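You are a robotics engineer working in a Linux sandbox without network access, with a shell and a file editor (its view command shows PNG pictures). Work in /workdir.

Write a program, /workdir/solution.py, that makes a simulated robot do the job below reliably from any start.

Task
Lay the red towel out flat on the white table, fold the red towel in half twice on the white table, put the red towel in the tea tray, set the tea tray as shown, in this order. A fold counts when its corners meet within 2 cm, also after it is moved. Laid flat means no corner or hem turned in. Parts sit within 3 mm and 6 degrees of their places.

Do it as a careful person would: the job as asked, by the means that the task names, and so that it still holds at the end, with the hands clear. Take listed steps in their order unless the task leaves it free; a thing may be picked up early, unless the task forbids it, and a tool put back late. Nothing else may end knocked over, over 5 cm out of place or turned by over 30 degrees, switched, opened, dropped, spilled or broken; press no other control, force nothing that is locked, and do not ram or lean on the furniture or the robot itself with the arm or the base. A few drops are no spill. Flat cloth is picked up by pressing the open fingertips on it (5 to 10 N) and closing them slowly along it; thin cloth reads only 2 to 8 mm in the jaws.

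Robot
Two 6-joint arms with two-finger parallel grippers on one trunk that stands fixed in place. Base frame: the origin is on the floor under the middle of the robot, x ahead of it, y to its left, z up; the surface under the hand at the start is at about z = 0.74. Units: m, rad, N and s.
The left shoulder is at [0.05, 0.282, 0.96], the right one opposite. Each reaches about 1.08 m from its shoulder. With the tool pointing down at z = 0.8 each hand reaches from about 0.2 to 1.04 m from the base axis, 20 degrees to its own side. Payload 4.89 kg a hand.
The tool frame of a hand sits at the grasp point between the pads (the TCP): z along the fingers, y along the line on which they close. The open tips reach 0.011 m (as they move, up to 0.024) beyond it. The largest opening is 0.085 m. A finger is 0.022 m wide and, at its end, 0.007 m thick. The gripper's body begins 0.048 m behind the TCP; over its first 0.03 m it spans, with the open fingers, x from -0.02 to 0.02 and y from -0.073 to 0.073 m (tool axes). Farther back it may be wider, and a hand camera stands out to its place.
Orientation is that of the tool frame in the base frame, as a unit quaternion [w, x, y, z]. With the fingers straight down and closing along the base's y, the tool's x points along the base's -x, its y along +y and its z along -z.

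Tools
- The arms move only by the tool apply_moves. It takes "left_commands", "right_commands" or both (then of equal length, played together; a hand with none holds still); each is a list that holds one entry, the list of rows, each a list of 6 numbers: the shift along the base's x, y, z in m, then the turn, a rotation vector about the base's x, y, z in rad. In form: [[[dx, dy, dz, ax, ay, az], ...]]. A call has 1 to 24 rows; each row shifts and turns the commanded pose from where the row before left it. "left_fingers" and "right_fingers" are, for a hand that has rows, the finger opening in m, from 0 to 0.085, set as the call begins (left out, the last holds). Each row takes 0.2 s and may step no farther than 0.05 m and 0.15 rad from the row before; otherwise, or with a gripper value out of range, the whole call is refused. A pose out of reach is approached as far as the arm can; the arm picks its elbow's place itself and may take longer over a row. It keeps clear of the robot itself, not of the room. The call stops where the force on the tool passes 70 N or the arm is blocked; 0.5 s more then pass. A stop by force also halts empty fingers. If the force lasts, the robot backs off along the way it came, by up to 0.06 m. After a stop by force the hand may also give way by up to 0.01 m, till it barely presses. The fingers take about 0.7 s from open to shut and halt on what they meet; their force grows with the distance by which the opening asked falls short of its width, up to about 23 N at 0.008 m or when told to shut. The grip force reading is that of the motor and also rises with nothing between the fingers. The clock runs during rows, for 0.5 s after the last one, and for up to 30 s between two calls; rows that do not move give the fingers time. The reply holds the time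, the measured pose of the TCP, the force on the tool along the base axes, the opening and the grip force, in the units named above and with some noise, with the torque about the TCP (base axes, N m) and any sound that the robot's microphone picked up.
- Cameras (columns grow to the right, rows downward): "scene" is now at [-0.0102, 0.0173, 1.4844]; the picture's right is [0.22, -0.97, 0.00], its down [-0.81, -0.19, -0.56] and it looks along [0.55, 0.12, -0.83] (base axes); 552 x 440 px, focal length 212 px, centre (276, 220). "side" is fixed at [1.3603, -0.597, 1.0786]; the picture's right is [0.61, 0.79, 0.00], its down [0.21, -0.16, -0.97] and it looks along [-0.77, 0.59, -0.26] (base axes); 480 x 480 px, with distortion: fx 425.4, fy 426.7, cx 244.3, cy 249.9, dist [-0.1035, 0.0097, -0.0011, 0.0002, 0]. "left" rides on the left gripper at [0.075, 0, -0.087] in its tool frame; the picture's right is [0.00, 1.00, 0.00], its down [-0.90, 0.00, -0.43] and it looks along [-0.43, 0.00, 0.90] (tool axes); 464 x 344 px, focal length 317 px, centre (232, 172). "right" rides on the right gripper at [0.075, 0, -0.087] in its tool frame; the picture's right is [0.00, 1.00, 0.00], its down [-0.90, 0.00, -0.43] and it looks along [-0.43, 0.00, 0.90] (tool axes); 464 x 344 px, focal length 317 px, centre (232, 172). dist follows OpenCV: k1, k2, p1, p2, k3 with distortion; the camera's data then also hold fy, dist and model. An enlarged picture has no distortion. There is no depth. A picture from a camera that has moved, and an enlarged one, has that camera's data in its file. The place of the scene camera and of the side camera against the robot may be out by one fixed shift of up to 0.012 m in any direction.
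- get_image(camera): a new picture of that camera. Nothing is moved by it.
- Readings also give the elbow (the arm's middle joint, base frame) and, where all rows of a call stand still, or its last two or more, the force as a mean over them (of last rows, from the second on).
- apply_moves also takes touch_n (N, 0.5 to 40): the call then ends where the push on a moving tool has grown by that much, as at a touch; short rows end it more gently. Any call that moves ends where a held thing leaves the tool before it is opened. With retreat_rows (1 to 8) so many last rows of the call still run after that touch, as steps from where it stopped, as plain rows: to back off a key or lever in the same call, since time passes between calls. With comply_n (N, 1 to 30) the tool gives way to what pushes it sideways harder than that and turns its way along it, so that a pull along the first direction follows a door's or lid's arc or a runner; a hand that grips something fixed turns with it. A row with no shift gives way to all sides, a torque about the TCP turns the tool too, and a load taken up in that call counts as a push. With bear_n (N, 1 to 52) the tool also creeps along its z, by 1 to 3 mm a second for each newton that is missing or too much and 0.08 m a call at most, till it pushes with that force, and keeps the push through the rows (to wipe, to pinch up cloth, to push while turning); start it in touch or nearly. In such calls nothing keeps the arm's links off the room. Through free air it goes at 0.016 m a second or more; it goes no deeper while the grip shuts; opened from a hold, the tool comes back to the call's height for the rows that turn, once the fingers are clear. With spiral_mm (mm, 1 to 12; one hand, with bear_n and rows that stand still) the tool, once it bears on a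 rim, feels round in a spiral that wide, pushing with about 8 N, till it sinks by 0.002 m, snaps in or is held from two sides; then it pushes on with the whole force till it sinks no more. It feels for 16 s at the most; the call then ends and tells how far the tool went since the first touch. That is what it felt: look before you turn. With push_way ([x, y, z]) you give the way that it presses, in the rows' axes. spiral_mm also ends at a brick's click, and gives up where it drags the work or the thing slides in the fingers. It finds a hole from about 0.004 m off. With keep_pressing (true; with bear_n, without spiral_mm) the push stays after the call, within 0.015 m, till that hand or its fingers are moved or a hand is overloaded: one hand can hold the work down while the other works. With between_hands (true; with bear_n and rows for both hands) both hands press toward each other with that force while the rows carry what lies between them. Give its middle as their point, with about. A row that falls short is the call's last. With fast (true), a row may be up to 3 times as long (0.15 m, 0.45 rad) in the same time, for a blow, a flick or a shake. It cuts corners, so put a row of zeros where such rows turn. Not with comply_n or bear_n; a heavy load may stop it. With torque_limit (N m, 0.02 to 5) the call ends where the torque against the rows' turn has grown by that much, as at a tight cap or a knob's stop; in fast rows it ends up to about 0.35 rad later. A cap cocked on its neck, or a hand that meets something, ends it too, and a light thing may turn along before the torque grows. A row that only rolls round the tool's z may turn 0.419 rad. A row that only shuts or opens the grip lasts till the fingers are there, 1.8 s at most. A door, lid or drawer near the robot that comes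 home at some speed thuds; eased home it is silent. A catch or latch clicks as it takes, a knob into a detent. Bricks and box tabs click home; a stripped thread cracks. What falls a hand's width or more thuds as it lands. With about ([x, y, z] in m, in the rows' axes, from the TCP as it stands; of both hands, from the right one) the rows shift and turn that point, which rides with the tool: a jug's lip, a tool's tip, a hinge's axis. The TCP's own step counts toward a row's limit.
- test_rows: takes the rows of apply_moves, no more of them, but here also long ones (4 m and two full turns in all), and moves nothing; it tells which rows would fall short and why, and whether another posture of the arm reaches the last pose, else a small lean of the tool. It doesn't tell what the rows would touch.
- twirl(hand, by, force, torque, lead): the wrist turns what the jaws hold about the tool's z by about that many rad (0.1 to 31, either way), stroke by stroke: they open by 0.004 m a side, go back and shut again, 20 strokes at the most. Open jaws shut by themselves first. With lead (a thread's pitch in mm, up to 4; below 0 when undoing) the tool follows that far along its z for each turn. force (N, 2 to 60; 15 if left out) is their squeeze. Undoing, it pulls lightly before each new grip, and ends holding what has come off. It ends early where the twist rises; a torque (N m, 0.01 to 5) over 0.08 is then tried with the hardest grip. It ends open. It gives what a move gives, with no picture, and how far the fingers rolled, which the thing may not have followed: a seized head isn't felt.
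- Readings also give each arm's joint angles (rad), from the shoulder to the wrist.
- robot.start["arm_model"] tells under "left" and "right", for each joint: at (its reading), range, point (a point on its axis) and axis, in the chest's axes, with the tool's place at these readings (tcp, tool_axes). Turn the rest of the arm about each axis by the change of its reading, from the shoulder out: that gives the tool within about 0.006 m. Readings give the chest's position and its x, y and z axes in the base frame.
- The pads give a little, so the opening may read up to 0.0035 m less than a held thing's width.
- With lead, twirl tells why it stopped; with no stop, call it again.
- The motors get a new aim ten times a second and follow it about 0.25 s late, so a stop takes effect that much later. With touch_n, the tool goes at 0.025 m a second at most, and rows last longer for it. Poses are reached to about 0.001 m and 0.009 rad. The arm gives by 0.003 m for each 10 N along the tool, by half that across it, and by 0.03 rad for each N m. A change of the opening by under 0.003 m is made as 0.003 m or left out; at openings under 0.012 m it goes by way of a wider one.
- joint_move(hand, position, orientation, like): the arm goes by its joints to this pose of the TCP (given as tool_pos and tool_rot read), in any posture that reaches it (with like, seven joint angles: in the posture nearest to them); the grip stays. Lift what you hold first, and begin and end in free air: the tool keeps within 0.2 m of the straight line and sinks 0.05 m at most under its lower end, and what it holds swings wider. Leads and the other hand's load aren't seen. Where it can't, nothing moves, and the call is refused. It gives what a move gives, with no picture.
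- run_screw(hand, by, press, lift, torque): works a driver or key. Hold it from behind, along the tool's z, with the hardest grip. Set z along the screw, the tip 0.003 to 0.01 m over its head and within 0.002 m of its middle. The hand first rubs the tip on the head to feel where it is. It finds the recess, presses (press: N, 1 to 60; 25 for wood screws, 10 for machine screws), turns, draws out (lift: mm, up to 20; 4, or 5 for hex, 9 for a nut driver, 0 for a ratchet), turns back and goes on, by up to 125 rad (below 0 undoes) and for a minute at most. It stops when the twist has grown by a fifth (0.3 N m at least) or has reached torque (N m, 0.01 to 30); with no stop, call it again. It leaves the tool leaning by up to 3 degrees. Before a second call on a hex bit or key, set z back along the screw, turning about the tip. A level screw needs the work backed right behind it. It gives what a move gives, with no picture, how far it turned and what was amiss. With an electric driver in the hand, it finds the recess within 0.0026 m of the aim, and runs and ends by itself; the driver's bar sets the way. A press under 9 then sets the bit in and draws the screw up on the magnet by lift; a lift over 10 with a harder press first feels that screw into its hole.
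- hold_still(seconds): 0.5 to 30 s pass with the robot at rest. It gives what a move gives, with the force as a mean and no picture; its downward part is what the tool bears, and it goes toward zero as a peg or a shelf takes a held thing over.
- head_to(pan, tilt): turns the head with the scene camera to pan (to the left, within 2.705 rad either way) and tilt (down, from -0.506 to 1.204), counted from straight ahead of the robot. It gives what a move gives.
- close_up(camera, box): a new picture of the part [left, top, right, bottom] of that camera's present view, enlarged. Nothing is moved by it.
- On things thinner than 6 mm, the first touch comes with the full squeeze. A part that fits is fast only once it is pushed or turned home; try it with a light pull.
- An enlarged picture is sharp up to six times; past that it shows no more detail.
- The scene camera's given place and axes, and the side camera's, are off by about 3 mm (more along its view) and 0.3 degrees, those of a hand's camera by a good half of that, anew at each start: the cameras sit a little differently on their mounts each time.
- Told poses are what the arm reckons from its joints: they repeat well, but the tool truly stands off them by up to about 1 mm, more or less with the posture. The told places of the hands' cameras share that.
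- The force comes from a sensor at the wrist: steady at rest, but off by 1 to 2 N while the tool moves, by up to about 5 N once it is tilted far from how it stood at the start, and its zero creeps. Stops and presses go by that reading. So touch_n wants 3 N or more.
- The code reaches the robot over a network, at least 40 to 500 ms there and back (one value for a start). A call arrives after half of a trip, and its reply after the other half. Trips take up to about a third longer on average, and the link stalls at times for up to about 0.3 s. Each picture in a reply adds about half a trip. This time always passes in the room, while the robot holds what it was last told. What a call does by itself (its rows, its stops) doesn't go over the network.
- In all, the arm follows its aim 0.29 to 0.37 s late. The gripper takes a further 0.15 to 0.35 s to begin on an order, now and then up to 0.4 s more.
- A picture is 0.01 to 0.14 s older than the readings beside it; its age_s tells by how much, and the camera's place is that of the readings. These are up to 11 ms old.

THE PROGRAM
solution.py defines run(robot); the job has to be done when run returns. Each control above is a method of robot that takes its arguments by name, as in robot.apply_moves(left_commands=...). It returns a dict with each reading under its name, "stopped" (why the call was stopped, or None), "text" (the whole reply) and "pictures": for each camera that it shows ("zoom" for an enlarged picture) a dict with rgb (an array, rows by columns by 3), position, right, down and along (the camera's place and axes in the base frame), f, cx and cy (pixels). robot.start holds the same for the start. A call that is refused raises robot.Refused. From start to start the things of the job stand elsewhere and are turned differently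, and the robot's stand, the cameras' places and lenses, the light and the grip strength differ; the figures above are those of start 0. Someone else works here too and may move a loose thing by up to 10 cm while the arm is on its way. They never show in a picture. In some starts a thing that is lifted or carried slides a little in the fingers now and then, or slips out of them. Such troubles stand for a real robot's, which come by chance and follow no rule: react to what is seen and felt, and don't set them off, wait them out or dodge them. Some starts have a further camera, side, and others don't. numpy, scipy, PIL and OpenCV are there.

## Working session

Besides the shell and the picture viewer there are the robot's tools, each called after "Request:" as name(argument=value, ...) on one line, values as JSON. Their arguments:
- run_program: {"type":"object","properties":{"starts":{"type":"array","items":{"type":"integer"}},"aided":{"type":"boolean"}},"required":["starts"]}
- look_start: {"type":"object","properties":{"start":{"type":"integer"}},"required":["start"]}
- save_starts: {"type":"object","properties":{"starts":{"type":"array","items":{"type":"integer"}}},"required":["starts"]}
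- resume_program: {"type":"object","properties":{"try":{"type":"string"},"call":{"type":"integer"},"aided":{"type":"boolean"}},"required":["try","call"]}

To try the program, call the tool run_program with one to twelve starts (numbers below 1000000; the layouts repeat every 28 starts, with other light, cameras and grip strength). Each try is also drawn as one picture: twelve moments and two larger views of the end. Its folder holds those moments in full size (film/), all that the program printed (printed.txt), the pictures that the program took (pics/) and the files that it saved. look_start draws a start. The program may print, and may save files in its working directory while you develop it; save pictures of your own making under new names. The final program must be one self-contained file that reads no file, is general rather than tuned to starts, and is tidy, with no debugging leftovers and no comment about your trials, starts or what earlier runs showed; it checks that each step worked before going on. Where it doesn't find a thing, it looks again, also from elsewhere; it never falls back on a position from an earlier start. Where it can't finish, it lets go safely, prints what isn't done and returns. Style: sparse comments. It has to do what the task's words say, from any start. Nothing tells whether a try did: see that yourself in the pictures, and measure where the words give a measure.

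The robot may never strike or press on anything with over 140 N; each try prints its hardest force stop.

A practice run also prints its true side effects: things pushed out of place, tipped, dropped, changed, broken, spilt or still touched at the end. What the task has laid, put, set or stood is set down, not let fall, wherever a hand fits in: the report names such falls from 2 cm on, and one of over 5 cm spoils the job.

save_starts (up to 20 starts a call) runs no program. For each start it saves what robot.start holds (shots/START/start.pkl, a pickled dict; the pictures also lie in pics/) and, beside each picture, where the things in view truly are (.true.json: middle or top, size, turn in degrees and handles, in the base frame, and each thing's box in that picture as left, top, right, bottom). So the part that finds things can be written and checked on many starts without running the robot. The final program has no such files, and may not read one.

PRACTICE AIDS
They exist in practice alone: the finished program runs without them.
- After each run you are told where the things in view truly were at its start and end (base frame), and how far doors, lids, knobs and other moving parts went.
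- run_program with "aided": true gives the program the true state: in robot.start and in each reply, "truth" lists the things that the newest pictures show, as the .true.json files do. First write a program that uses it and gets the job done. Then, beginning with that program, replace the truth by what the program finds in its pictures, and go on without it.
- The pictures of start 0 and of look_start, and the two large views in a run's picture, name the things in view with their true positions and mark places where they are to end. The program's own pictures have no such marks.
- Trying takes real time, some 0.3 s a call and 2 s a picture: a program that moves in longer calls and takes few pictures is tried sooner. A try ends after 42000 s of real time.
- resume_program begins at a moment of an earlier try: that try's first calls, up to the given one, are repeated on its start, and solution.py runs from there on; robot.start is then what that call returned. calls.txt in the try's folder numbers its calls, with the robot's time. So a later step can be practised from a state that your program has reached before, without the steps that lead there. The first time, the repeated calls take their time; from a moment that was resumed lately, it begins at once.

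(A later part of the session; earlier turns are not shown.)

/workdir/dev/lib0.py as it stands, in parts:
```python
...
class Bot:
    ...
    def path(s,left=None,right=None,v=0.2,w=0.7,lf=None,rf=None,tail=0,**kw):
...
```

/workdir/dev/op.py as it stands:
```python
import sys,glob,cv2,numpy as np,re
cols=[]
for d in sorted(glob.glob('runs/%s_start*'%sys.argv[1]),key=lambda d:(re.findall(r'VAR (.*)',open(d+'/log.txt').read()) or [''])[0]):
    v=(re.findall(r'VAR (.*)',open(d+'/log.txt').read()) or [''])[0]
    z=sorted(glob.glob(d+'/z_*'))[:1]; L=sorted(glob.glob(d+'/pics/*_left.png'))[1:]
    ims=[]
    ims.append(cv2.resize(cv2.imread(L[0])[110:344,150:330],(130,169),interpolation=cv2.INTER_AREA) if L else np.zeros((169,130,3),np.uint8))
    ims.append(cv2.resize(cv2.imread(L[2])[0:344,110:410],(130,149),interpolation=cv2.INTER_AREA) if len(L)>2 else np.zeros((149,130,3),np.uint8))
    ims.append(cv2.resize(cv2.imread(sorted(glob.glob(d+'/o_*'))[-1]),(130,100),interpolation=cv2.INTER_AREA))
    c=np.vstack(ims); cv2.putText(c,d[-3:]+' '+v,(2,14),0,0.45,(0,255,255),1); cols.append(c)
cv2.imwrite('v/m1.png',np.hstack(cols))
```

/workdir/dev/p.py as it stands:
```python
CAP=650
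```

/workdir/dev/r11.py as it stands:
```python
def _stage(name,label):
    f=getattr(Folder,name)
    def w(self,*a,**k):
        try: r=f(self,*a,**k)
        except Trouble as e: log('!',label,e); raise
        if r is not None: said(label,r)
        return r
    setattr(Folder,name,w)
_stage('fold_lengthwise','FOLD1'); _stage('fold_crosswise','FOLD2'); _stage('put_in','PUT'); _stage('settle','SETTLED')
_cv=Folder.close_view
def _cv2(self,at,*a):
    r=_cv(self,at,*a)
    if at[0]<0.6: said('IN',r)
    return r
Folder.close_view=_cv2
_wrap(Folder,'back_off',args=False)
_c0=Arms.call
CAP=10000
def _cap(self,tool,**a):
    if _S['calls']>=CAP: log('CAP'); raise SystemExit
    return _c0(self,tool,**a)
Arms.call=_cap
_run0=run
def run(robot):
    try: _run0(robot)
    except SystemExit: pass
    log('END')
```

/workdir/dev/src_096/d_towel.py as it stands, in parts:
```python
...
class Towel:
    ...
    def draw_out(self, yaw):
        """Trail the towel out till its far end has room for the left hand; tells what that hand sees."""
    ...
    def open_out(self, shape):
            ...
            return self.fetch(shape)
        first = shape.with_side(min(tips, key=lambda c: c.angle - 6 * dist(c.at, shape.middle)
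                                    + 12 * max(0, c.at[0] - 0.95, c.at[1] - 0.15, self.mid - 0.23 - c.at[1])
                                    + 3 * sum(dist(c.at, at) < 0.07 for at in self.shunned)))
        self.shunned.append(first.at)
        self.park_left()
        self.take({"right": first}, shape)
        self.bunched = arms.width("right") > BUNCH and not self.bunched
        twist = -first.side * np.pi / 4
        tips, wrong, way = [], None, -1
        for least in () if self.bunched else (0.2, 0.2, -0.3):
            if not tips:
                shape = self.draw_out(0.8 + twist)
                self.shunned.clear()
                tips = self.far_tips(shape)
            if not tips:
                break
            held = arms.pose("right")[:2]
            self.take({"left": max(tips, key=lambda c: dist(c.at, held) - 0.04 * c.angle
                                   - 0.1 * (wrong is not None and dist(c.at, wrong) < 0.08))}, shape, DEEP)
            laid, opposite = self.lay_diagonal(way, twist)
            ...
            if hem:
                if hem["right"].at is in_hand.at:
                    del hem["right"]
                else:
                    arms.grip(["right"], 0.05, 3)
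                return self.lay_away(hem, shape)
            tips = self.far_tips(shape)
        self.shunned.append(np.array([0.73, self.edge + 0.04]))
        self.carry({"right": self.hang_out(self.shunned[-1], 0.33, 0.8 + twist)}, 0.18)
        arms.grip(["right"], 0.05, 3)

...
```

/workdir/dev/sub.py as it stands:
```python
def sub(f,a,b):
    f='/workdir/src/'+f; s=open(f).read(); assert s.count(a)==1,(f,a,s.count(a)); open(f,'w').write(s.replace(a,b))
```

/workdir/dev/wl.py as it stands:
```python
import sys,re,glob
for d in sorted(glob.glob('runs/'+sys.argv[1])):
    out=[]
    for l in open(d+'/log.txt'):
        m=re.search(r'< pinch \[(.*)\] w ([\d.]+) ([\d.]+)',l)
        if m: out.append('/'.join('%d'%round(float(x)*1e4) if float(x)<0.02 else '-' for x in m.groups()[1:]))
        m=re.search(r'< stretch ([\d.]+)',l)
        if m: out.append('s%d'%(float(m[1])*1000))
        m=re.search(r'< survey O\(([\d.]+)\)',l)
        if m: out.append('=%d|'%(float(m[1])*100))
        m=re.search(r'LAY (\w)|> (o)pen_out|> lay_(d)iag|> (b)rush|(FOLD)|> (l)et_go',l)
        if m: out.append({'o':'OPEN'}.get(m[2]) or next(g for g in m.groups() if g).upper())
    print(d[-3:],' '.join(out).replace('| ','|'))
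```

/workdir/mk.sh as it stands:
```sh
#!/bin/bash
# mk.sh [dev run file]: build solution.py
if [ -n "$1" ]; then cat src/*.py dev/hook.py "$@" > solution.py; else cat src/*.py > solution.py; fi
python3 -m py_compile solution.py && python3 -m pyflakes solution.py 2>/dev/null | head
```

Request:
run_program(starts=[198,199,200,201,202,203,197,206,207,196,209,193], aided=true)

```text
start 198: the program ran to its end; ended at 102 s after 43 calls; force stops 0; side effects: none; picture: runs/098_start198/film.png
truly, at the start (base frame, m): red towel middle [0.93, -0.099, 0.768], its own corners [[0.955, -0.094, 0.741], [1.036, -0.099, 0.741], [0.87, -0.072, 0.755], [0.772, -0.155, 0.743]], 17% lying open; white table top [0.87, 0.035, 0.74], turned 0.0 degrees; tea tray top [0.395, -0.188, 0.744], turned 0.0 degrees; glass holder middle [0.251, 0.057, 0.755], turned -169.0 degrees; gold-rimmed tea glass middle [0.256, 0.137, 0.78], turned 135.0 degrees; glass holder middle [0.344, 0.059, 0.755], turned -13.0 degrees; gold-rimmed tea glass middle [0.34, 0.137, 0.78], turned -141.0 degrees; glass holder middle [0.415, 0.14, 0.755], turned -179.0 degrees; gold-rimmed tea glass middle [0.523, 0.148, 0.78], turned -92.0 degrees; sugar shaker middle [0.516, 0.071, 0.772], turned 171.0 degrees; hex nut middle [0.686, 0.458, 0.809], turned 93.0 degrees; hex nut middle [0.642, 0.46, 0.809], turned 89.0 degrees; hex nut middle [0.686, 0.495, 0.809], turned 92.0 degrees; hex nut middle [0.64, 0.493, 0.809], turned 90.0 degrees; fixings tray middle [0.66, 0.52, 0.82], turned 90.0 degrees; upholstery button middle [0.52, 0.45, 0.806], turned 90.0 degrees
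truly, at the end (base frame, m): red towel middle [0.879, -0.078, 0.742], its own corners [[1.022, 0.151, 0.745], [0.722, 0.147, 0.741], [0.739, -0.309, 0.741], [1.002, -0.293, 0.741]], 91% lying open; white table top [0.87, 0.035, 0.74], turned 0.0 degrees; tea tray top [0.395, -0.188, 0.744], turned 0.0 degrees; glass holder middle [0.251, 0.057, 0.755], turned -169.0 degrees; gold-rimmed tea glass middle [0.256, 0.137, 0.78], turned 135.0 degrees; glass holder middle [0.344, 0.059, 0.755], turned -13.0 degrees; gold-rimmed tea glass middle [0.34, 0.137, 0.78], turned -141.0 degrees; glass holder middle [0.415, 0.14, 0.755], turned -179.0 degrees; gold-rimmed tea glass middle [0.523, 0.148, 0.78], turned -92.0 degrees; sugar shaker middle [0.516, 0.071, 0.772], turned 171.0 degrees
truly, parts that move: button press ram slides from 0 (shut) to 42 (open) mm: 0 at the start, 0 to 0 on the way, 0 at the end

start 199: the program ran to its end; ended at 115 s after 50 calls; force stops 0; side effects: none; picture: runs/098_start199/film.png
truly, at the start (base frame, m): red towel middle [0.93, -0.049, 0.768], its own corners [[0.955, -0.044, 0.741], [1.036, -0.049, 0.741], [0.87, -0.022, 0.755], [0.772, -0.105, 0.743]], 17% lying open; white table top [0.87, 0.085, 0.74], turned 0.0 degrees; tea tray top [0.395, -0.138, 0.744], turned 0.0 degrees; glass holder middle [0.258, 0.108, 0.755], turned 6.0 degrees; gold-rimmed tea glass middle [0.267, 0.186, 0.78], turned 19.0 degrees; glass holder middle [0.345, 0.126, 0.755], turned -89.0 degrees; gold-rimmed tea glass middle [0.366, 0.192, 0.78], turned 1.0 degrees; glass holder middle [0.462, 0.113, 0.755], turned -5.0 degrees; gold-rimmed tea glass middle [0.496, 0.181, 0.78], turned -5.0 degrees; sugar shaker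 middle [0.633, 0.188, 0.772], turned 1.0 degrees; tea tray leaflet middle [0.435, 0.338, 0.873], turned -1.0 degrees; upholstery button middle [0.52, 0.5, 0.806], turned 90.0 degrees; tea tray middle [0.395, -0.095, 0.752], turned 0.0 degrees; upholstery button middle [0.52, 0.545, 0.806], turned 90.0 degrees; fixings tray middle [0.66, 0.57, 0.82], turned 90.0 degrees; hex nut middle [0.641, 0.582, 0.809], turned 91.0 degrees
truly, at the end (base frame, m): red towel middle [0.882, -0.023, 0.742], its own corners [[1.029, 0.2, 0.741], [0.723, 0.203, 0.741], [0.74, -0.25, 0.741], [1.013, -0.218, 0.741]], 91% lying open; white table top [0.87, 0.085, 0.74], turned 0.0 degrees; tea tray top [0.395, -0.138, 0.744], turned 0.0 degrees; glass holder middle [0.258, 0.108, 0.755], turned 6.0 degrees; gold-rimmed tea glass middle [0.267, 0.186, 0.78], turned 19.0 degrees; glass holder middle [0.345, 0.126, 0.755], turned -89.0 degrees; gold-rimmed tea glass middle [0.366, 0.192, 0.78], turned 1.0 degrees; glass holder middle [0.462, 0.113, 0.755], turned -5.0 degrees; gold-rimmed tea glass middle [0.496, 0.181, 0.78], turned -5.0 degrees; sugar shaker middle [0.633, 0.188, 0.772], turned 1.0 degrees
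truly, parts that move: button press lever turns from 0 (shut) to 80 (open) degrees: -0 at the start, -0 to -0 on the way, -0 at the end; button press ram slides from 0 (shut) to 42 (open) mm: 0 at the start, 0 to 0 on the way, 0 at the end

start 200: the program ran to its end; ended at 118 s after 50 calls; force stops 0; side effects: none; picture: runs/098_start200/film.png
truly, at the start (base frame, m): red towel middle [0.93, -0.049, 0.768], its own corners [[0.955, -0.044, 0.741], [1.036, -0.049, 0.741], [0.87, -0.022, 0.755], [0.772, -0.105, 0.743]], 17% lying open; white table top [0.87, 0.085, 0.74], turned 0.0 degrees; tea tray top [0.395, -0.138, 0.744], turned 0.0 degrees; glass holder middle [0.259, 0.127, 0.755], turned 7.0 degrees; gold-rimmed tea glass middle [0.287, 0.202, 0.78], turned -10.0 degrees; glass holder middle [0.34, 0.102, 0.755], turned -13.0 degrees; gold-rimmed tea glass middle [0.358, 0.189, 0.78], turned 3.0 degrees; glass holder middle [0.424, 0.106, 0.755], turned -176.0 degrees; gold-rimmed tea glass middle [0.435, 0.178, 0.78], turned -6.0 degrees; sugar shaker middle [0.518, 0.16, 0.772], turned -59.0 degrees; tea tray leaflet middle [0.44, 0.344, 0.873], turned 0.0 degrees; upholstery button middle [0.52, 0.5, 0.806], turned 90.0 degrees; fixings tray middle [0.66, 0.57, 0.82], turned 90.0 degrees; button press lever middle [0.375, 0.582, 1.125], turned to -0.0 degrees (shut 0.0, open 80.0); upholstery button middle [0.52, 0.59, 0.806], turned 90.0 degrees; button press ram middle [0.36, 0.55, 0.896], slid to 0.0 (shut 0.0, open 0.042)
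truly, at the end (base frame, m): red towel middle [0.885, -0.024, 0.742], its own corners [[1.025, 0.202, 0.741], [0.733, 0.192, 0.752], [0.739, -0.254, 0.741], [1.039, -0.243, 0.741]], 96% lying open; white table top [0.87, 0.085, 0.74], turned 0.0 degrees; tea tray top [0.395, -0.138, 0.744], turned 0.0 degrees; glass holder middle [0.259, 0.127, 0.755], turned 7.0 degrees; gold-rimmed tea glass middle [0.287, 0.202, 0.78], turned -10.0 degrees; glass holder middle [0.34, 0.102, 0.755], turned -13.0 degrees; gold-rimmed tea glass middle [0.358, 0.189, 0.78], turned 3.0 degrees; glass holder middle [0.424, 0.106, 0.755], turned -176.0 degrees; gold-rimmed tea glass middle [0.435, 0.178, 0.78], turned -6.0 degrees; sugar shaker middle [0.518, 0.16, 0.772], turned -59.0 degrees
truly, parts that move: button press lever turns from 0 (shut) to 80 (open) degrees: -0 at the start, -0 to -0 on the way, -0 at the end; button press ram slides from 0 (shut) to 42 (open) mm: 0 at the start, 0 to 0 on the way, 0 at the end

start 201: the program ran to its end; ended at 124 s after 50 calls; force stops 0; side effects: none; picture: runs/098_start201/film.png
truly, at the start (base frame, m): red towel middle [0.93, -0.049, 0.768], its own corners [[0.955, -0.044, 0.741], [1.036, -0.049, 0.741], [0.87, -0.022, 0.755], [0.772, -0.105, 0.743]], 17% lying open; white table top [0.87, 0.085, 0.74], turned 0.0 degrees; tea tray top [0.395, -0.138, 0.744], turned 0.0 degrees; glass holder middle [0.269, 0.093, 0.755], turned 5.0 degrees; gold-rimmed tea glass middle [0.27, 0.175, 0.78], turned 3.0 degrees; glass holder middle [0.34, 0.094, 0.755], turned -6.0 degrees; gold-rimmed tea glass middle [0.337, 0.177, 0.78], turned 0.0 degrees; glass holder middle [0.439, 0.102, 0.755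], turned 10.0 degrees; gold-rimmed tea glass middle [0.432, 0.18, 0.78], turned -2.0 degrees; sugar shaker middle [0.519, 0.156, 0.772], turned -8.0 degrees; tea tray leaflet middle [0.432, 0.341, 0.873], turned -1.0 degrees; upholstery button middle [0.52, 0.5, 0.806], turned 90.0 degrees; tea tray middle [0.395, -0.095, 0.752], turned 0.0 degrees; upholstery button middle [0.52, 0.545, 0.806], turned 90.0 degrees; button press ram middle [0.36, 0.55, 0.896], slid to 0.0 (shut 0.0, open 0.042); hex nut middle [0.64, 0.544, 0.809], turned 90.0 degrees
truly, at the end (base frame, m): red towel middle [0.882, -0.016, 0.742], its own corners [[1.028, 0.209, 0.741], [0.723, 0.205, 0.741], [0.742, -0.239, 0.751], [0.999, -0.211, 0.741]], 89% lying open; white table top [0.87, 0.085, 0.74], turned 0.0 degrees; tea tray top [0.395, -0.138, 0.744], turned 0.0 degrees; glass holder middle [0.269, 0.093, 0.755], turned 5.0 degrees; gold-rimmed tea glass middle [0.27, 0.175, 0.78], turned 3.0 degrees; glass holder middle [0.34, 0.094, 0.755], turned -6.0 degrees; gold-rimmed tea glass middle [0.337, 0.177, 0.78], turned 0.0 degrees; glass holder middle [0.439, 0.102, 0.755], turned 10.0 degrees; gold-rimmed tea glass middle [0.432, 0.18, 0.78], turned -2.0 degrees; sugar shaker middle [0.519, 0.156, 0.772], turned -8.0 degrees
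truly, parts that move: button press ram slides from 0 (shut) to 42 (open) mm: 0 at the start, 0 to 0 on the way, 0 at the end; button press lever turns from 0 (shut) to 80 (open) degrees: -0 at the start, -0 to -0 on the way, -0 at the end

start 202: the program ran to its end; ended at 117 s after 43 calls; force stops 0; side effects: none; picture: runs/098_start202/film.png
truly, at the start (base frame, m): red towel middle [0.93, -0.099, 0.768], its own corners [[0.955, -0.094, 0.741], [1.036, -0.099, 0.741], [0.87, -0.072, 0.755], [0.772, -0.155, 0.743]], 17% lying open; white table top [0.87, 0.035, 0.74], turned 0.0 degrees; tea tray top [0.395, -0.188, 0.744], turned 0.0 degrees; glass holder middle [0.245, 0.059, 0.755], turned -5.0 degrees; gold-rimmed tea glass middle [0.253, 0.128, 0.78], turned -179.0 degrees; glass holder middle [0.334, 0.047, 0.755], turned -3.0 degrees; gold-rimmed tea glass middle [0.345, 0.126, 0.78], turned 7.0 degrees; glass holder middle [0.539, 0.046, 0.755], turned 118.0 degrees; gold-rimmed tea glass middle [0.43, 0.078, 0.78], turned 7.0 degrees; sugar shaker middle [0.542, 0.131, 0.772], turned 49.0 degrees; hex nut middle [0.686, 0.458, 0.809], turned 93.0 degrees; hex nut middle [0.686, 0.495, 0.809], turned 92.0 degrees; hex nut middle [0.64, 0.493, 0.809], turned 90.0 degrees; fixings tray middle [0.66, 0.52, 0.82], turned 90.0 degrees; hex nut middle [0.641, 0.532, 0.809], turned 91.0 degrees; upholstery button middle [0.52, 0.45, 0.806], turned 90.0 degrees
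truly, at the end (base frame, m): red towel middle [0.883, -0.075, 0.742], its own corners [[1.024, 0.153, 0.741], [0.721, 0.15, 0.741], [0.738, -0.307, 0.741], [1.046, -0.289, 0.741]], 97% lying open; white table top [0.87, 0.035, 0.74], turned 0.0 degrees; tea tray top [0.395, -0.188, 0.744], turned 0.0 degrees; glass holder middle [0.245, 0.059, 0.755], turned -5.0 degrees; gold-rimmed tea glass middle [0.253, 0.128, 0.78], turned -179.0 degrees; glass holder middle [0.334, 0.047, 0.755], turned -3.0 degrees; gold-rimmed tea glass middle [0.345, 0.126, 0.78], turned 7.0 degrees; glass holder middle [0.539, 0.046, 0.755], turned 118.0 degrees; gold-rimmed tea glass middle [0.43, 0.078, 0.78], turned 7.0 degrees; sugar shaker middle [0.542, 0.131, 0.772], turned 49.0 degrees
truly, parts that move: button press lever turns from 0 (shut) to 80 (open) degrees: -0 at the start, -0 to -0 on the way, -0 at the end

start 203: the program ran to its end; ended at 114 s after 43 calls; force stops 0; side effects: none; picture: runs/098_start203/film.png
truly, at the start (base frame, m): red towel middle [0.93, -0.049, 0.768], its own corners [[0.955, -0.044, 0.741], [1.036, -0.049, 0.741], [0.87, -0.022, 0.755], [0.772, -0.105, 0.743]], 17% lying open; white table top [0.87, 0.085, 0.74], turned 0.0 degrees; tea tray top [0.395, -0.138, 0.744], turned 0.0 degrees; glass holder middle [0.27, 0.108, 0.755], turned -5.0 degrees; gold-rimmed tea glass middle [0.291, 0.201, 0.78], turned 174.0 degrees; glass holder middle [0.357, 0.097, 0.755], turned -4.0 degrees; gold-rimmed tea glass middle [0.365, 0.189, 0.78], turned -7.0 degrees; glass holder middle [0.575, 0.187, 0.755], turned -59.0 degrees; gold-rimmed tea glass middle [0.446, 0.154, 0.78], turned 138.0 degrees; sugar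 shaker middle [0.541, 0.106, 0.772], turned 3.0 degrees; tea tray leaflet middle [0.44, 0.344, 0.873], turned 0.0 degrees; upholstery button middle [0.52, 0.5, 0.806], turned 90.0 degrees; upholstery button middle [0.52, 0.545, 0.806], turned 90.0 degrees; button press ram middle [0.36, 0.55, 0.896], slid to 0.0 (shut 0.0, open 0.042); fixings tray middle [0.66, 0.57, 0.82], turned 90.0 degrees; hex nut middle [0.641, 0.582, 0.809], turned 91.0 degrees
truly, at the end (base frame, m): red towel middle [0.882, -0.023, 0.742], its own corners [[1.03, 0.205, 0.741], [0.721, 0.202, 0.741], [0.739, -0.255, 0.741], [1.019, -0.221, 0.748]], 91% lying open; white table top [0.87, 0.085, 0.74], turned 0.0 degrees; tea tray top [0.395, -0.138, 0.744], turned 0.0 degrees; glass holder middle [0.27, 0.108, 0.755], turned -5.0 degrees; gold-rimmed tea glass middle [0.291, 0.201, 0.78], turned 174.0 degrees; glass holder middle [0.357, 0.097, 0.755], turned -4.0 degrees; gold-rimmed tea glass middle [0.365, 0.189, 0.78], turned -7.0 degrees; glass holder middle [0.575, 0.187, 0.755], turned -59.0 degrees; gold-rimmed tea glass middle [0.446, 0.154, 0.78], turned 138.0 degrees; sugar shaker middle [0.541, 0.106, 0.772], turned 3.0 degrees
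truly, parts that move: button press ram slides from 0 (shut) to 42 (open) mm: 0 at the start, 0 to 0 on the way, 0 at the end; button press lever turns from 0 (shut) to 80 (open) degrees: -0 at the start, -0 to -0 on the way, -0 at the end

start 197: the program ran to its end; ended at 115 s after 43 calls; force stops 0; side effects: none; picture: runs/098_start197/film.png
truly, at the start (base frame, m): red towel middle [0.93, -0.049, 0.768], its own corners [[0.955, -0.044, 0.741], [1.036, -0.049, 0.741], [0.87, -0.022, 0.755], [0.772, -0.105, 0.743]], 17% lying open; white table top [0.87, 0.085, 0.74], turned 0.0 degrees; tea tray top [0.395, -0.138, 0.744], turned 0.0 degrees; glass holder middle [0.262, 0.101, 0.755], turned 26.0 degrees; gold-rimmed tea glass middle [0.239, 0.189, 0.78], turned -7.0 degrees; glass holder middle [0.365, 0.111, 0.755], turned 13.0 degrees; gold-rimmed tea glass middle [0.326, 0.189, 0.78], turned -16.0 degrees; glass holder middle [0.444, 0.1, 0.755], turned 1.0 degrees; gold-rimmed tea glass middle [0.447, 0.19, 0.78], turned 50.0 degrees; sugar shaker middle [0.519, 0.099, 0.772], turned -3.0 degrees; tea tray leaflet middle [0.44, 0.344, 0.873], turned 0.0 degrees; upholstery button middle [0.52, 0.5, 0.806], turned 90.0 degrees; upholstery button middle [0.52, 0.545, 0.806], turned 90.0 degrees; button press ram middle [0.36, 0.55, 0.896], slid to 0.0 (shut 0.0, open 0.042); button press lever middle [0.375, 0.582, 1.125], turned to -0.0 degrees (shut 0.0, open 80.0); upholstery button middle [0.52, 0.59, 0.806], turned 90.0 degrees
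truly, at the end (base frame, m): red towel middle [0.883, -0.022, 0.742], its own corners [[1.029, 0.203, 0.741], [0.724, 0.201, 0.741], [0.74, -0.252, 0.741], [0.991, -0.244, 0.741]], 91% lying open; white table top [0.87, 0.085, 0.74], turned 0.0 degrees; tea tray top [0.395, -0.138, 0.744], turned 0.0 degrees; glass holder middle [0.262, 0.101, 0.755], turned 26.0 degrees; gold-rimmed tea glass middle [0.239, 0.189, 0.78], turned -7.0 degrees; glass holder middle [0.365, 0.111, 0.755], turned 13.0 degrees; gold-rimmed tea glass middle [0.326, 0.189, 0.78], turned -16.0 degrees; glass holder middle [0.444, 0.1, 0.755], turned 1.0 degrees; gold-rimmed tea glass middle [0.447, 0.19, 0.78], turned 50.0 degrees; sugar shaker middle [0.519, 0.099, 0.772], turned -3.0 degrees
truly, parts that move: button press ram slides from 0 (shut) to 42 (open) mm: 0 at the start, 0 to 0 on the way, 0 at the end; button press lever turns from 0 (shut) to 80 (open) degrees: -0 at the start, -0 to -0 on the way, -0 at the end

start 206: the program ran to its end; ended at 110 s after 43 calls; force stops 0; side effects: none; picture: runs/098_start206/film.png
truly, at the start (base frame, m): red towel middle [0.93, -0.049, 0.768], its own corners [[0.955, -0.044, 0.741], [1.036, -0.049, 0.741], [0.87, -0.022, 0.755], [0.772, -0.105, 0.743]], 17% lying open; white table top [0.87, 0.085, 0.74], turned 0.0 degrees; tea tray top [0.395, -0.138, 0.744], turned 0.0 degrees; glass holder middle [0.25, 0.093, 0.755], turned -97.0 degrees; gold-rimmed tea glass middle [0.286, 0.192, 0.78], turned 6.0 degrees; glass holder middle [0.572, 0.199, 0.755], turned 175.0 degrees; gold-rimmed tea glass middle [0.368, 0.174, 0.78], turned -4.0 degrees; glass holder middle [0.414, 0.103, 0.755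], turned 84.0 degrees; gold-rimmed tea glass middle [0.449, 0.189, 0.78], turned -167.0 degrees; sugar shaker middle [0.511, 0.105, 0.772], turned 17.0 degrees; tea tray leaflet middle [0.44, 0.344, 0.873], turned 0.0 degrees; tea tray middle [0.395, -0.095, 0.752], turned 0.0 degrees; upholstery button middle [0.52, 0.5, 0.806], turned 90.0 degrees; upholstery button middle [0.52, 0.545, 0.806], turned 90.0 degrees; fixings tray middle [0.66, 0.57, 0.82], turned 90.0 degrees; button press lever middle [0.375, 0.582, 1.125], turned to -0.0 degrees (shut 0.0, open 80.0)
truly, at the end (base frame, m): red towel middle [0.883, -0.02, 0.741], its own corners [[1.018, 0.206, 0.749], [0.721, 0.205, 0.741], [0.74, -0.253, 0.741], [1.047, -0.234, 0.741]], 96% lying open; white table top [0.87, 0.085, 0.74], turned 0.0 degrees; tea tray top [0.395, -0.138, 0.744], turned 0.0 degrees; glass holder middle [0.25, 0.093, 0.755], turned -97.0 degrees; gold-rimmed tea glass middle [0.286, 0.192, 0.78], turned 6.0 degrees; glass holder middle [0.572, 0.199, 0.755], turned 175.0 degrees; gold-rimmed tea glass middle [0.368, 0.174, 0.78], turned -4.0 degrees; glass holder middle [0.414, 0.103, 0.755], turned 84.0 degrees; gold-rimmed tea glass middle [0.449, 0.189, 0.78], turned -167.0 degrees; sugar shaker middle [0.511, 0.105, 0.772], turned 17.0 degrees
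truly, parts that move: button press lever turns from 0 (shut) to 80 (open) degrees: -0 at the start, -0 to -0 on the way, -0 at the end; button press ram slides from 0 (shut) to 42 (open) mm: 0 at the start, 0 to 0 on the way, 0 at the end

start 207: the program ran to its end; ended at 103 s after 43 calls; force stops 0; side effects: none; picture: runs/098_start207/film.png
truly, at the start (base frame, m): red towel middle [0.93, -0.049, 0.768], its own corners [[0.955, -0.044, 0.741], [1.036, -0.049, 0.741], [0.87, -0.022, 0.755], [0.772, -0.105, 0.743]], 17% lying open; white table top [0.87, 0.085, 0.74], turned 0.0 degrees; tea tray top [0.395, -0.138, 0.744], turned 0.0 degrees; glass holder middle [0.287, 0.117, 0.755], turned 0.0 degrees; gold-rimmed tea glass middle [0.27, 0.189, 0.78], turned -77.0 degrees; glass holder middle [0.364, 0.109, 0.755], turned 3.0 degrees; gold-rimmed tea glass middle [0.353, 0.197, 0.78], turned -13.0 degrees; glass holder middle [0.5, 0.114, 0.755], turned 93.0 degrees; gold-rimmed tea glass middle [0.553, 0.189, 0.78], turned 125.0 degrees; sugar shaker middle [0.461, 0.191, 0.772], turned -102.0 degrees; tea tray leaflet middle [0.44, 0.344, 0.873], turned 0.0 degrees; tea tray middle [0.395, -0.095, 0.752], turned 0.0 degrees; upholstery button middle [0.52, 0.5, 0.806], turned 90.0 degrees; upholstery button middle [0.52, 0.545, 0.806], turned 90.0 degrees; button press lever middle [0.375, 0.582, 1.125], turned to -0.0 degrees (shut 0.0, open 80.0); fixings tray middle [0.66, 0.57, 0.82], turned 90.0 degrees
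truly, at the end (base frame, m): red towel middle [0.882, -0.025, 0.742], its own corners [[1.031, 0.202, 0.741], [0.722, 0.199, 0.743], [0.739, -0.257, 0.741], [0.998, -0.245, 0.741]], 91% lying open; white table top [0.87, 0.085, 0.74], turned 0.0 degrees; tea tray top [0.395, -0.138, 0.744], turned 0.0 degrees; glass holder middle [0.287, 0.117, 0.755], turned 0.0 degrees; gold-rimmed tea glass middle [0.27, 0.189, 0.78], turned -77.0 degrees; glass holder middle [0.364, 0.109, 0.755], turned 3.0 degrees; gold-rimmed tea glass middle [0.353, 0.197, 0.78], turned -13.0 degrees; glass holder middle [0.5, 0.114, 0.755], turned 93.0 degrees; gold-rimmed tea glass middle [0.553, 0.189, 0.78], turned 125.0 degrees; sugar shaker middle [0.461, 0.191, 0.772], turned -102.0 degrees
truly, parts that move: button press lever turns from 0 (shut) to 80 (open) degrees: -0 at the start, -0 to -0 on the way, -0 at the end; button press ram slides from 0 (shut) to 42 (open) mm: 0 at the start, 0 to 0 on the way, 0 at the end

start 196: the program ran to its end; ended at 112 s after 43 calls; force stops 0; side effects: none; picture: runs/098_start196/film.png
truly, at the start (base frame, m): red towel middle [0.93, -0.049, 0.768], its own corners [[0.955, -0.044, 0.741], [1.036, -0.049, 0.741], [0.87, -0.022, 0.755], [0.772, -0.105, 0.743]], 17% lying open; white table top [0.87, 0.085, 0.74], turned 0.0 degrees; tea tray top [0.395, -0.138, 0.744], turned 0.0 degrees; glass holder middle [0.287, 0.107, 0.755], turned 26.0 degrees; gold-rimmed tea glass middle [0.281, 0.184, 0.78], turned -85.0 degrees; glass holder middle [0.367, 0.111, 0.755], turned -7.0 degrees; gold-rimmed tea glass middle [0.378, 0.196, 0.78], turned -30.0 degrees; glass holder middle [0.515, 0.098,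 0.755], turned 3.0 degrees; gold-rimmed tea glass middle [0.469, 0.184, 0.78], turned 67.0 degrees; sugar shaker middle [0.591, 0.19, 0.772], turned -4.0 degrees; tea tray leaflet middle [0.44, 0.344, 0.873], turned 0.0 degrees; tea tray middle [0.395, -0.095, 0.752], turned 0.0 degrees; upholstery button middle [0.52, 0.5, 0.806], turned 90.0 degrees; button press ram middle [0.36, 0.55, 0.896], slid to 0.0 (shut 0.0, open 0.042); button press lever middle [0.375, 0.582, 1.125], turned to -0.0 degrees (shut 0.0, open 80.0); upholstery button middle [0.52, 0.545, 0.806], turned 90.0 degrees
truly, at the end (base frame, m): red towel middle [0.882, -0.026, 0.742], its own corners [[1.028, 0.198, 0.741], [0.723, 0.2, 0.741], [0.738, -0.255, 0.746], [1.014, -0.224, 0.741]], 91% lying open; white table top [0.87, 0.085, 0.74], turned 0.0 degrees; tea tray top [0.395, -0.138, 0.744], turned 0.0 degrees; glass holder middle [0.287, 0.107, 0.755], turned 26.0 degrees; gold-rimmed tea glass middle [0.281, 0.184, 0.78], turned -85.0 degrees; glass holder middle [0.367, 0.111, 0.755], turned -7.0 degrees; gold-rimmed tea glass middle [0.378, 0.196, 0.78], turned -30.0 degrees; glass holder middle [0.515, 0.098, 0.755], turned 3.0 degrees; gold-rimmed tea glass middle [0.469, 0.184, 0.78], turned 67.0 degrees; sugar shaker middle [0.591, 0.19, 0.772], turned -4.0 degrees
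truly, parts that move: button press ram slides from 0 (shut) to 42 (open) mm: 0 at the start, 0 to 0 on the way, 0 at the end; button press lever turns from 0 (shut) to 80 (open) degrees: -0 at the start, -0 to -0 on the way, -0 at the end

start 209: the program ran to its end; ended at 110 s after 43 calls; force stops 0; side effects: none; picture: runs/098_start209/film.png
truly, at the start (base frame, m): red towel middle [0.93, -0.049, 0.768], its own corners [[0.955, -0.044, 0.741], [1.036, -0.049, 0.741], [0.87, -0.022, 0.755], [0.772, -0.105, 0.743]], 17% lying open; white table top [0.87, 0.085, 0.74], turned 0.0 degrees; tea tray top [0.395, -0.138, 0.744], turned 0.0 degrees; glass holder middle [0.251, 0.107, 0.755], turned -54.0 degrees; gold-rimmed tea glass middle [0.283, 0.194, 0.78], turned -10.0 degrees; glass holder middle [0.359, 0.112, 0.755], turned -24.0 degrees; gold-rimmed tea glass middle [0.401, 0.202, 0.78], turned -12.0 degrees; glass holder middle [0.448, 0.113, 0.755], turned -8.0 degrees; gold-rimmed tea glass middle [0.5, 0.198, 0.78], turned -124.0 degrees; sugar shaker middle [0.534, 0.112, 0.772], turned -7.0 degrees; tea tray leaflet middle [0.44, 0.344, 0.873], turned 0.0 degrees; tea tray middle [0.395, -0.095, 0.752], turned 0.0 degrees; upholstery button middle [0.52, 0.5, 0.806], turned 90.0 degrees; hex nut middle [0.64, 0.543, 0.809], turned 90.0 degrees; fixings tray middle [0.66, 0.57, 0.82], turned 90.0 degrees; upholstery button middle [0.52, 0.545, 0.806], turned 90.0 degrees
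truly, at the end (base frame, m): red towel middle [0.882, -0.024, 0.742], its own corners [[1.031, 0.202, 0.741], [0.724, 0.201, 0.743], [0.739, -0.255, 0.741], [0.991, -0.244, 0.741]], 92% lying open; white table top [0.87, 0.085, 0.74], turned 0.0 degrees; tea tray top [0.395, -0.138, 0.744], turned 0.0 degrees; glass holder middle [0.251, 0.107, 0.755], turned -54.0 degrees; gold-rimmed tea glass middle [0.283, 0.194, 0.78], turned -10.0 degrees; glass holder middle [0.359, 0.112, 0.755], turned -24.0 degrees; gold-rimmed tea glass middle [0.401, 0.202, 0.78], turned -12.0 degrees; glass holder middle [0.448, 0.113, 0.755], turned -8.0 degrees; gold-rimmed tea glass middle [0.5, 0.198, 0.78], turned -124.0 degrees; sugar shaker middle [0.534, 0.112, 0.772], turned -7.0 degrees
truly, parts that move: button press lever turns from 0 (shut) to 80 (open) degrees: -0 at the start, -0 to -0 on the way, -0 at the end; button press ram slides from 0 (shut) to 42 (open) mm: 0 at the start, 0 to 0 on the way, 0 at the end

start 193: the program ran to its end; ended at 114 s after 43 calls; force stops 0; side effects: none; picture: runs/098_start193/film.png
truly, at the start (base frame, m): red towel middle [0.93, -0.049, 0.768], its own corners [[0.955, -0.044, 0.741], [1.036, -0.049, 0.741], [0.87, -0.022, 0.755], [0.772, -0.105, 0.743]], 17% lying open; white table top [0.87, 0.085, 0.74], turned 0.0 degrees; tea tray top [0.395, -0.138, 0.744], turned 0.0 degrees; glass holder middle [0.276, 0.1, 0.755], turned -98.0 degrees; gold-rimmed tea glass middle [0.275, 0.182, 0.78], turned 151.0 degrees; glass holder middle [0.375, 0.094, 0.755], turned 5.0 degrees; gold-rimmed tea glass middle [0.369, 0.188, 0.78], turned -82.0 degrees; glass holder middle [0.492, 0.096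, 0.755], turned -11.0 degrees; gold-rimmed tea glass middle [0.456, 0.189, 0.78], turned 13.0 degrees; sugar shaker middle [0.539, 0.18, 0.772], turned -68.0 degrees; hex nut middle [0.642, 0.51, 0.809], turned 89.0 degrees; hex nut middle [0.686, 0.508, 0.809], turned 93.0 degrees; tea tray leaflet middle [0.468, 0.341, 0.873], turned 0.0 degrees; hex nut middle [0.64, 0.543, 0.809], turned 90.0 degrees; upholstery button middle [0.52, 0.5, 0.806], turned 90.0 degrees; hex nut middle [0.686, 0.545, 0.809], turned 92.0 degrees
truly, at the end (base frame, m): red towel middle [0.883, -0.025, 0.743], its own corners [[1.029, 0.2, 0.741], [0.723, 0.2, 0.741], [0.738, -0.255, 0.741], [1.018, -0.222, 0.748]], 92% lying open; white table top [0.87, 0.085, 0.74], turned 0.0 degrees; tea tray top [0.395, -0.138, 0.744], turned 0.0 degrees; glass holder middle [0.276, 0.1, 0.755], turned -98.0 degrees; gold-rimmed tea glass middle [0.275, 0.182, 0.78], turned 151.0 degrees; glass holder middle [0.375, 0.094, 0.755], turned 5.0 degrees; gold-rimmed tea glass middle [0.369, 0.188, 0.78], turned -82.0 degrees; glass holder middle [0.492, 0.096, 0.755], turned -11.0 degrees; gold-rimmed tea glass middle [0.456, 0.189, 0.78], turned 13.0 degrees; sugar shaker middle [0.539, 0.18, 0.772], turned -68.0 degrees
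```

```bash
cd /workdir && python3 dev/wl.py '098*'; grep -h " ST " runs/098*/log.txt | cut -c1-150; python3 dev/op.py 098
```

```text
193 =20|=20|OPEN -/22 22/22 D s452 F 22/22 s414 =99|
196 =20|=20|OPEN -/24 29/24 D s452 F 29/24 s415 =98|
197 =19|=20|OPEN -/26 35/26 D s442 F 29/26 s417 =97|
198 =19|=19|OPEN -/26 19/26 D s452 F 26/26 s410 =96|
199 =19|=19|OPEN -/24 15/24 32/24 D s451 F 24/24 s414 =96|
200 =19|=19|OPEN -/29 14/25 25/25 D s438 F 25/25 s415 =97|
201 =19|=19|OPEN -/22 11/22 33/22 D s385 F 30/22 s418 =94|
202 =20|=20|OPEN -/23 31/23 D s439 F 27/23 s411 =102|
203 =19|=19|OPEN -/27 20/27 D s452 F 24/27 s414 =97|
206 =20|=20|OPEN -/24 27/24 D s452 F 24/24 s409 =102|
207 =20|=20|OPEN -/25 19/25 D s452 F 19/25 s409 =99|
209 =19|=19|OPEN -/23 20/23 D s452 F 23/23 s413 =97|
[ 370 c43 t112] ST [267, 448, 318, 453] [1, 4, 8, 3] in [0, 4, 0, 1] z [1, 8, 1, 1] d [282, 422, 305, 455] G
[ 389 c43 t110] ST [273, 450, 303, 454] [2, 7, 7, 3] in [1, 0, 0, 2] z [6, 1, 1, 1] d [277, 422, 305, 455] G
[ 385 c43 t113] ST [276, 451, 305, 451] [3, 7, 7, 9] in [1, 3, 0, 0] z [1, 1, 1, 1] d [251, 448, 305, 453] b
[ 343 c43 t101] ST [272, 440, 317, 452] [5, 2, 8, 7] in [1, 3, 1, 0] z [1, 1, 5, 1] d [263, 444, 300, 456] G
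[ 408 c50 t115] ST [268, 446, 309, 446] [1, 5, 7, 2] in [1, 0, 0, 0] z [1, 1, 1, 1] d [274, 418, 306, 453] G
[ 367 c50 t117] ST [300, 453, 311, 453] [8, 6, 6, 12] in [1, 1, 3, 3] z [1, 1, 1, 12] d [300, 445, 292, 446] b
[ 449 c50 t123] ST [257, 451, 308, 446] [2, 4, 5, 3] in [2, 7, 0, 0] z [11, 1, 1, 1] d [258, 421, 305, 444] G
[ 413 c43 t116] ST [307, 447, 305, 449] [1, 4, 1, 2] in [0, 0, 1, 1] z [1, 1, 1, 1] d [308, 442, 303, 457] FLAT
[ 365 c43 t113] ST [268, 447, 311, 451] [1, 3, 6, 2] in [0, 2, 0, 0] z [1, 8, 1, 1] d [282, 426, 309, 457] G
[ 379 c43 t109] ST [307, 445, 302, 449] [3, 4, 2, 3] in [0, 0, 0, 0] z [1, 1, 9, 1] d [307, 441, 297, 458] FLAT
[ 349 c43 t103] ST [282, 444, 296, 453] [2, 6, 6, 3] in [1, 3, 0, 0] z [1, 1, 1, 3] d [259, 448, 309, 456] G
[ 369 c43 t109] ST [269, 446, 321, 454] [1, 6, 7, 5] in [0, 2, 0, 0] z [1, 1, 1, 3] d [252, 447, 307, 456] G
```

View /workdir/v/m1.png

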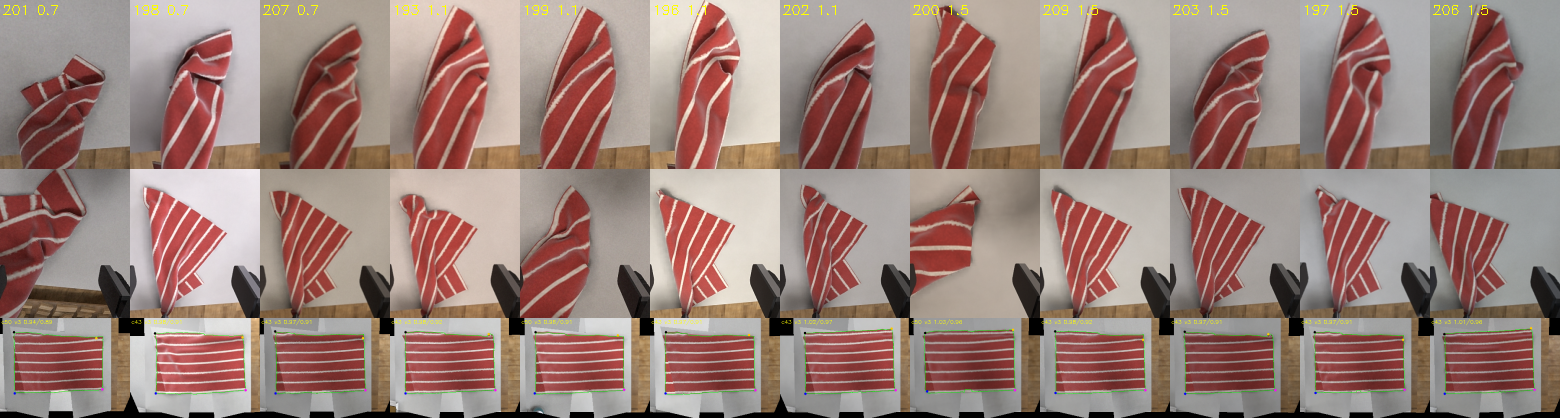

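```bash
cd /workdir && python3 - <<'E'
import sys; sys.path.insert(0,'dev')
from sub import sub
sub('d_towel.py',"""        twist = -first.side * np.pi / 4
""","""        twist = -first.side * np.pi / 4
        yaw = np.pi / 2 + 0.4 * twist  # the pleats of the hanging towel land under its far tip
""")
sub('d_towel.py',"self.draw_out(0.8 + twist)","self.draw_out(yaw)")
sub('d_towel.py',"0.33, 0.8 + twist)","0.33, yaw)")
E
./mk.sh dev/r11.py dev/p.py
```

```text
(no output)
```

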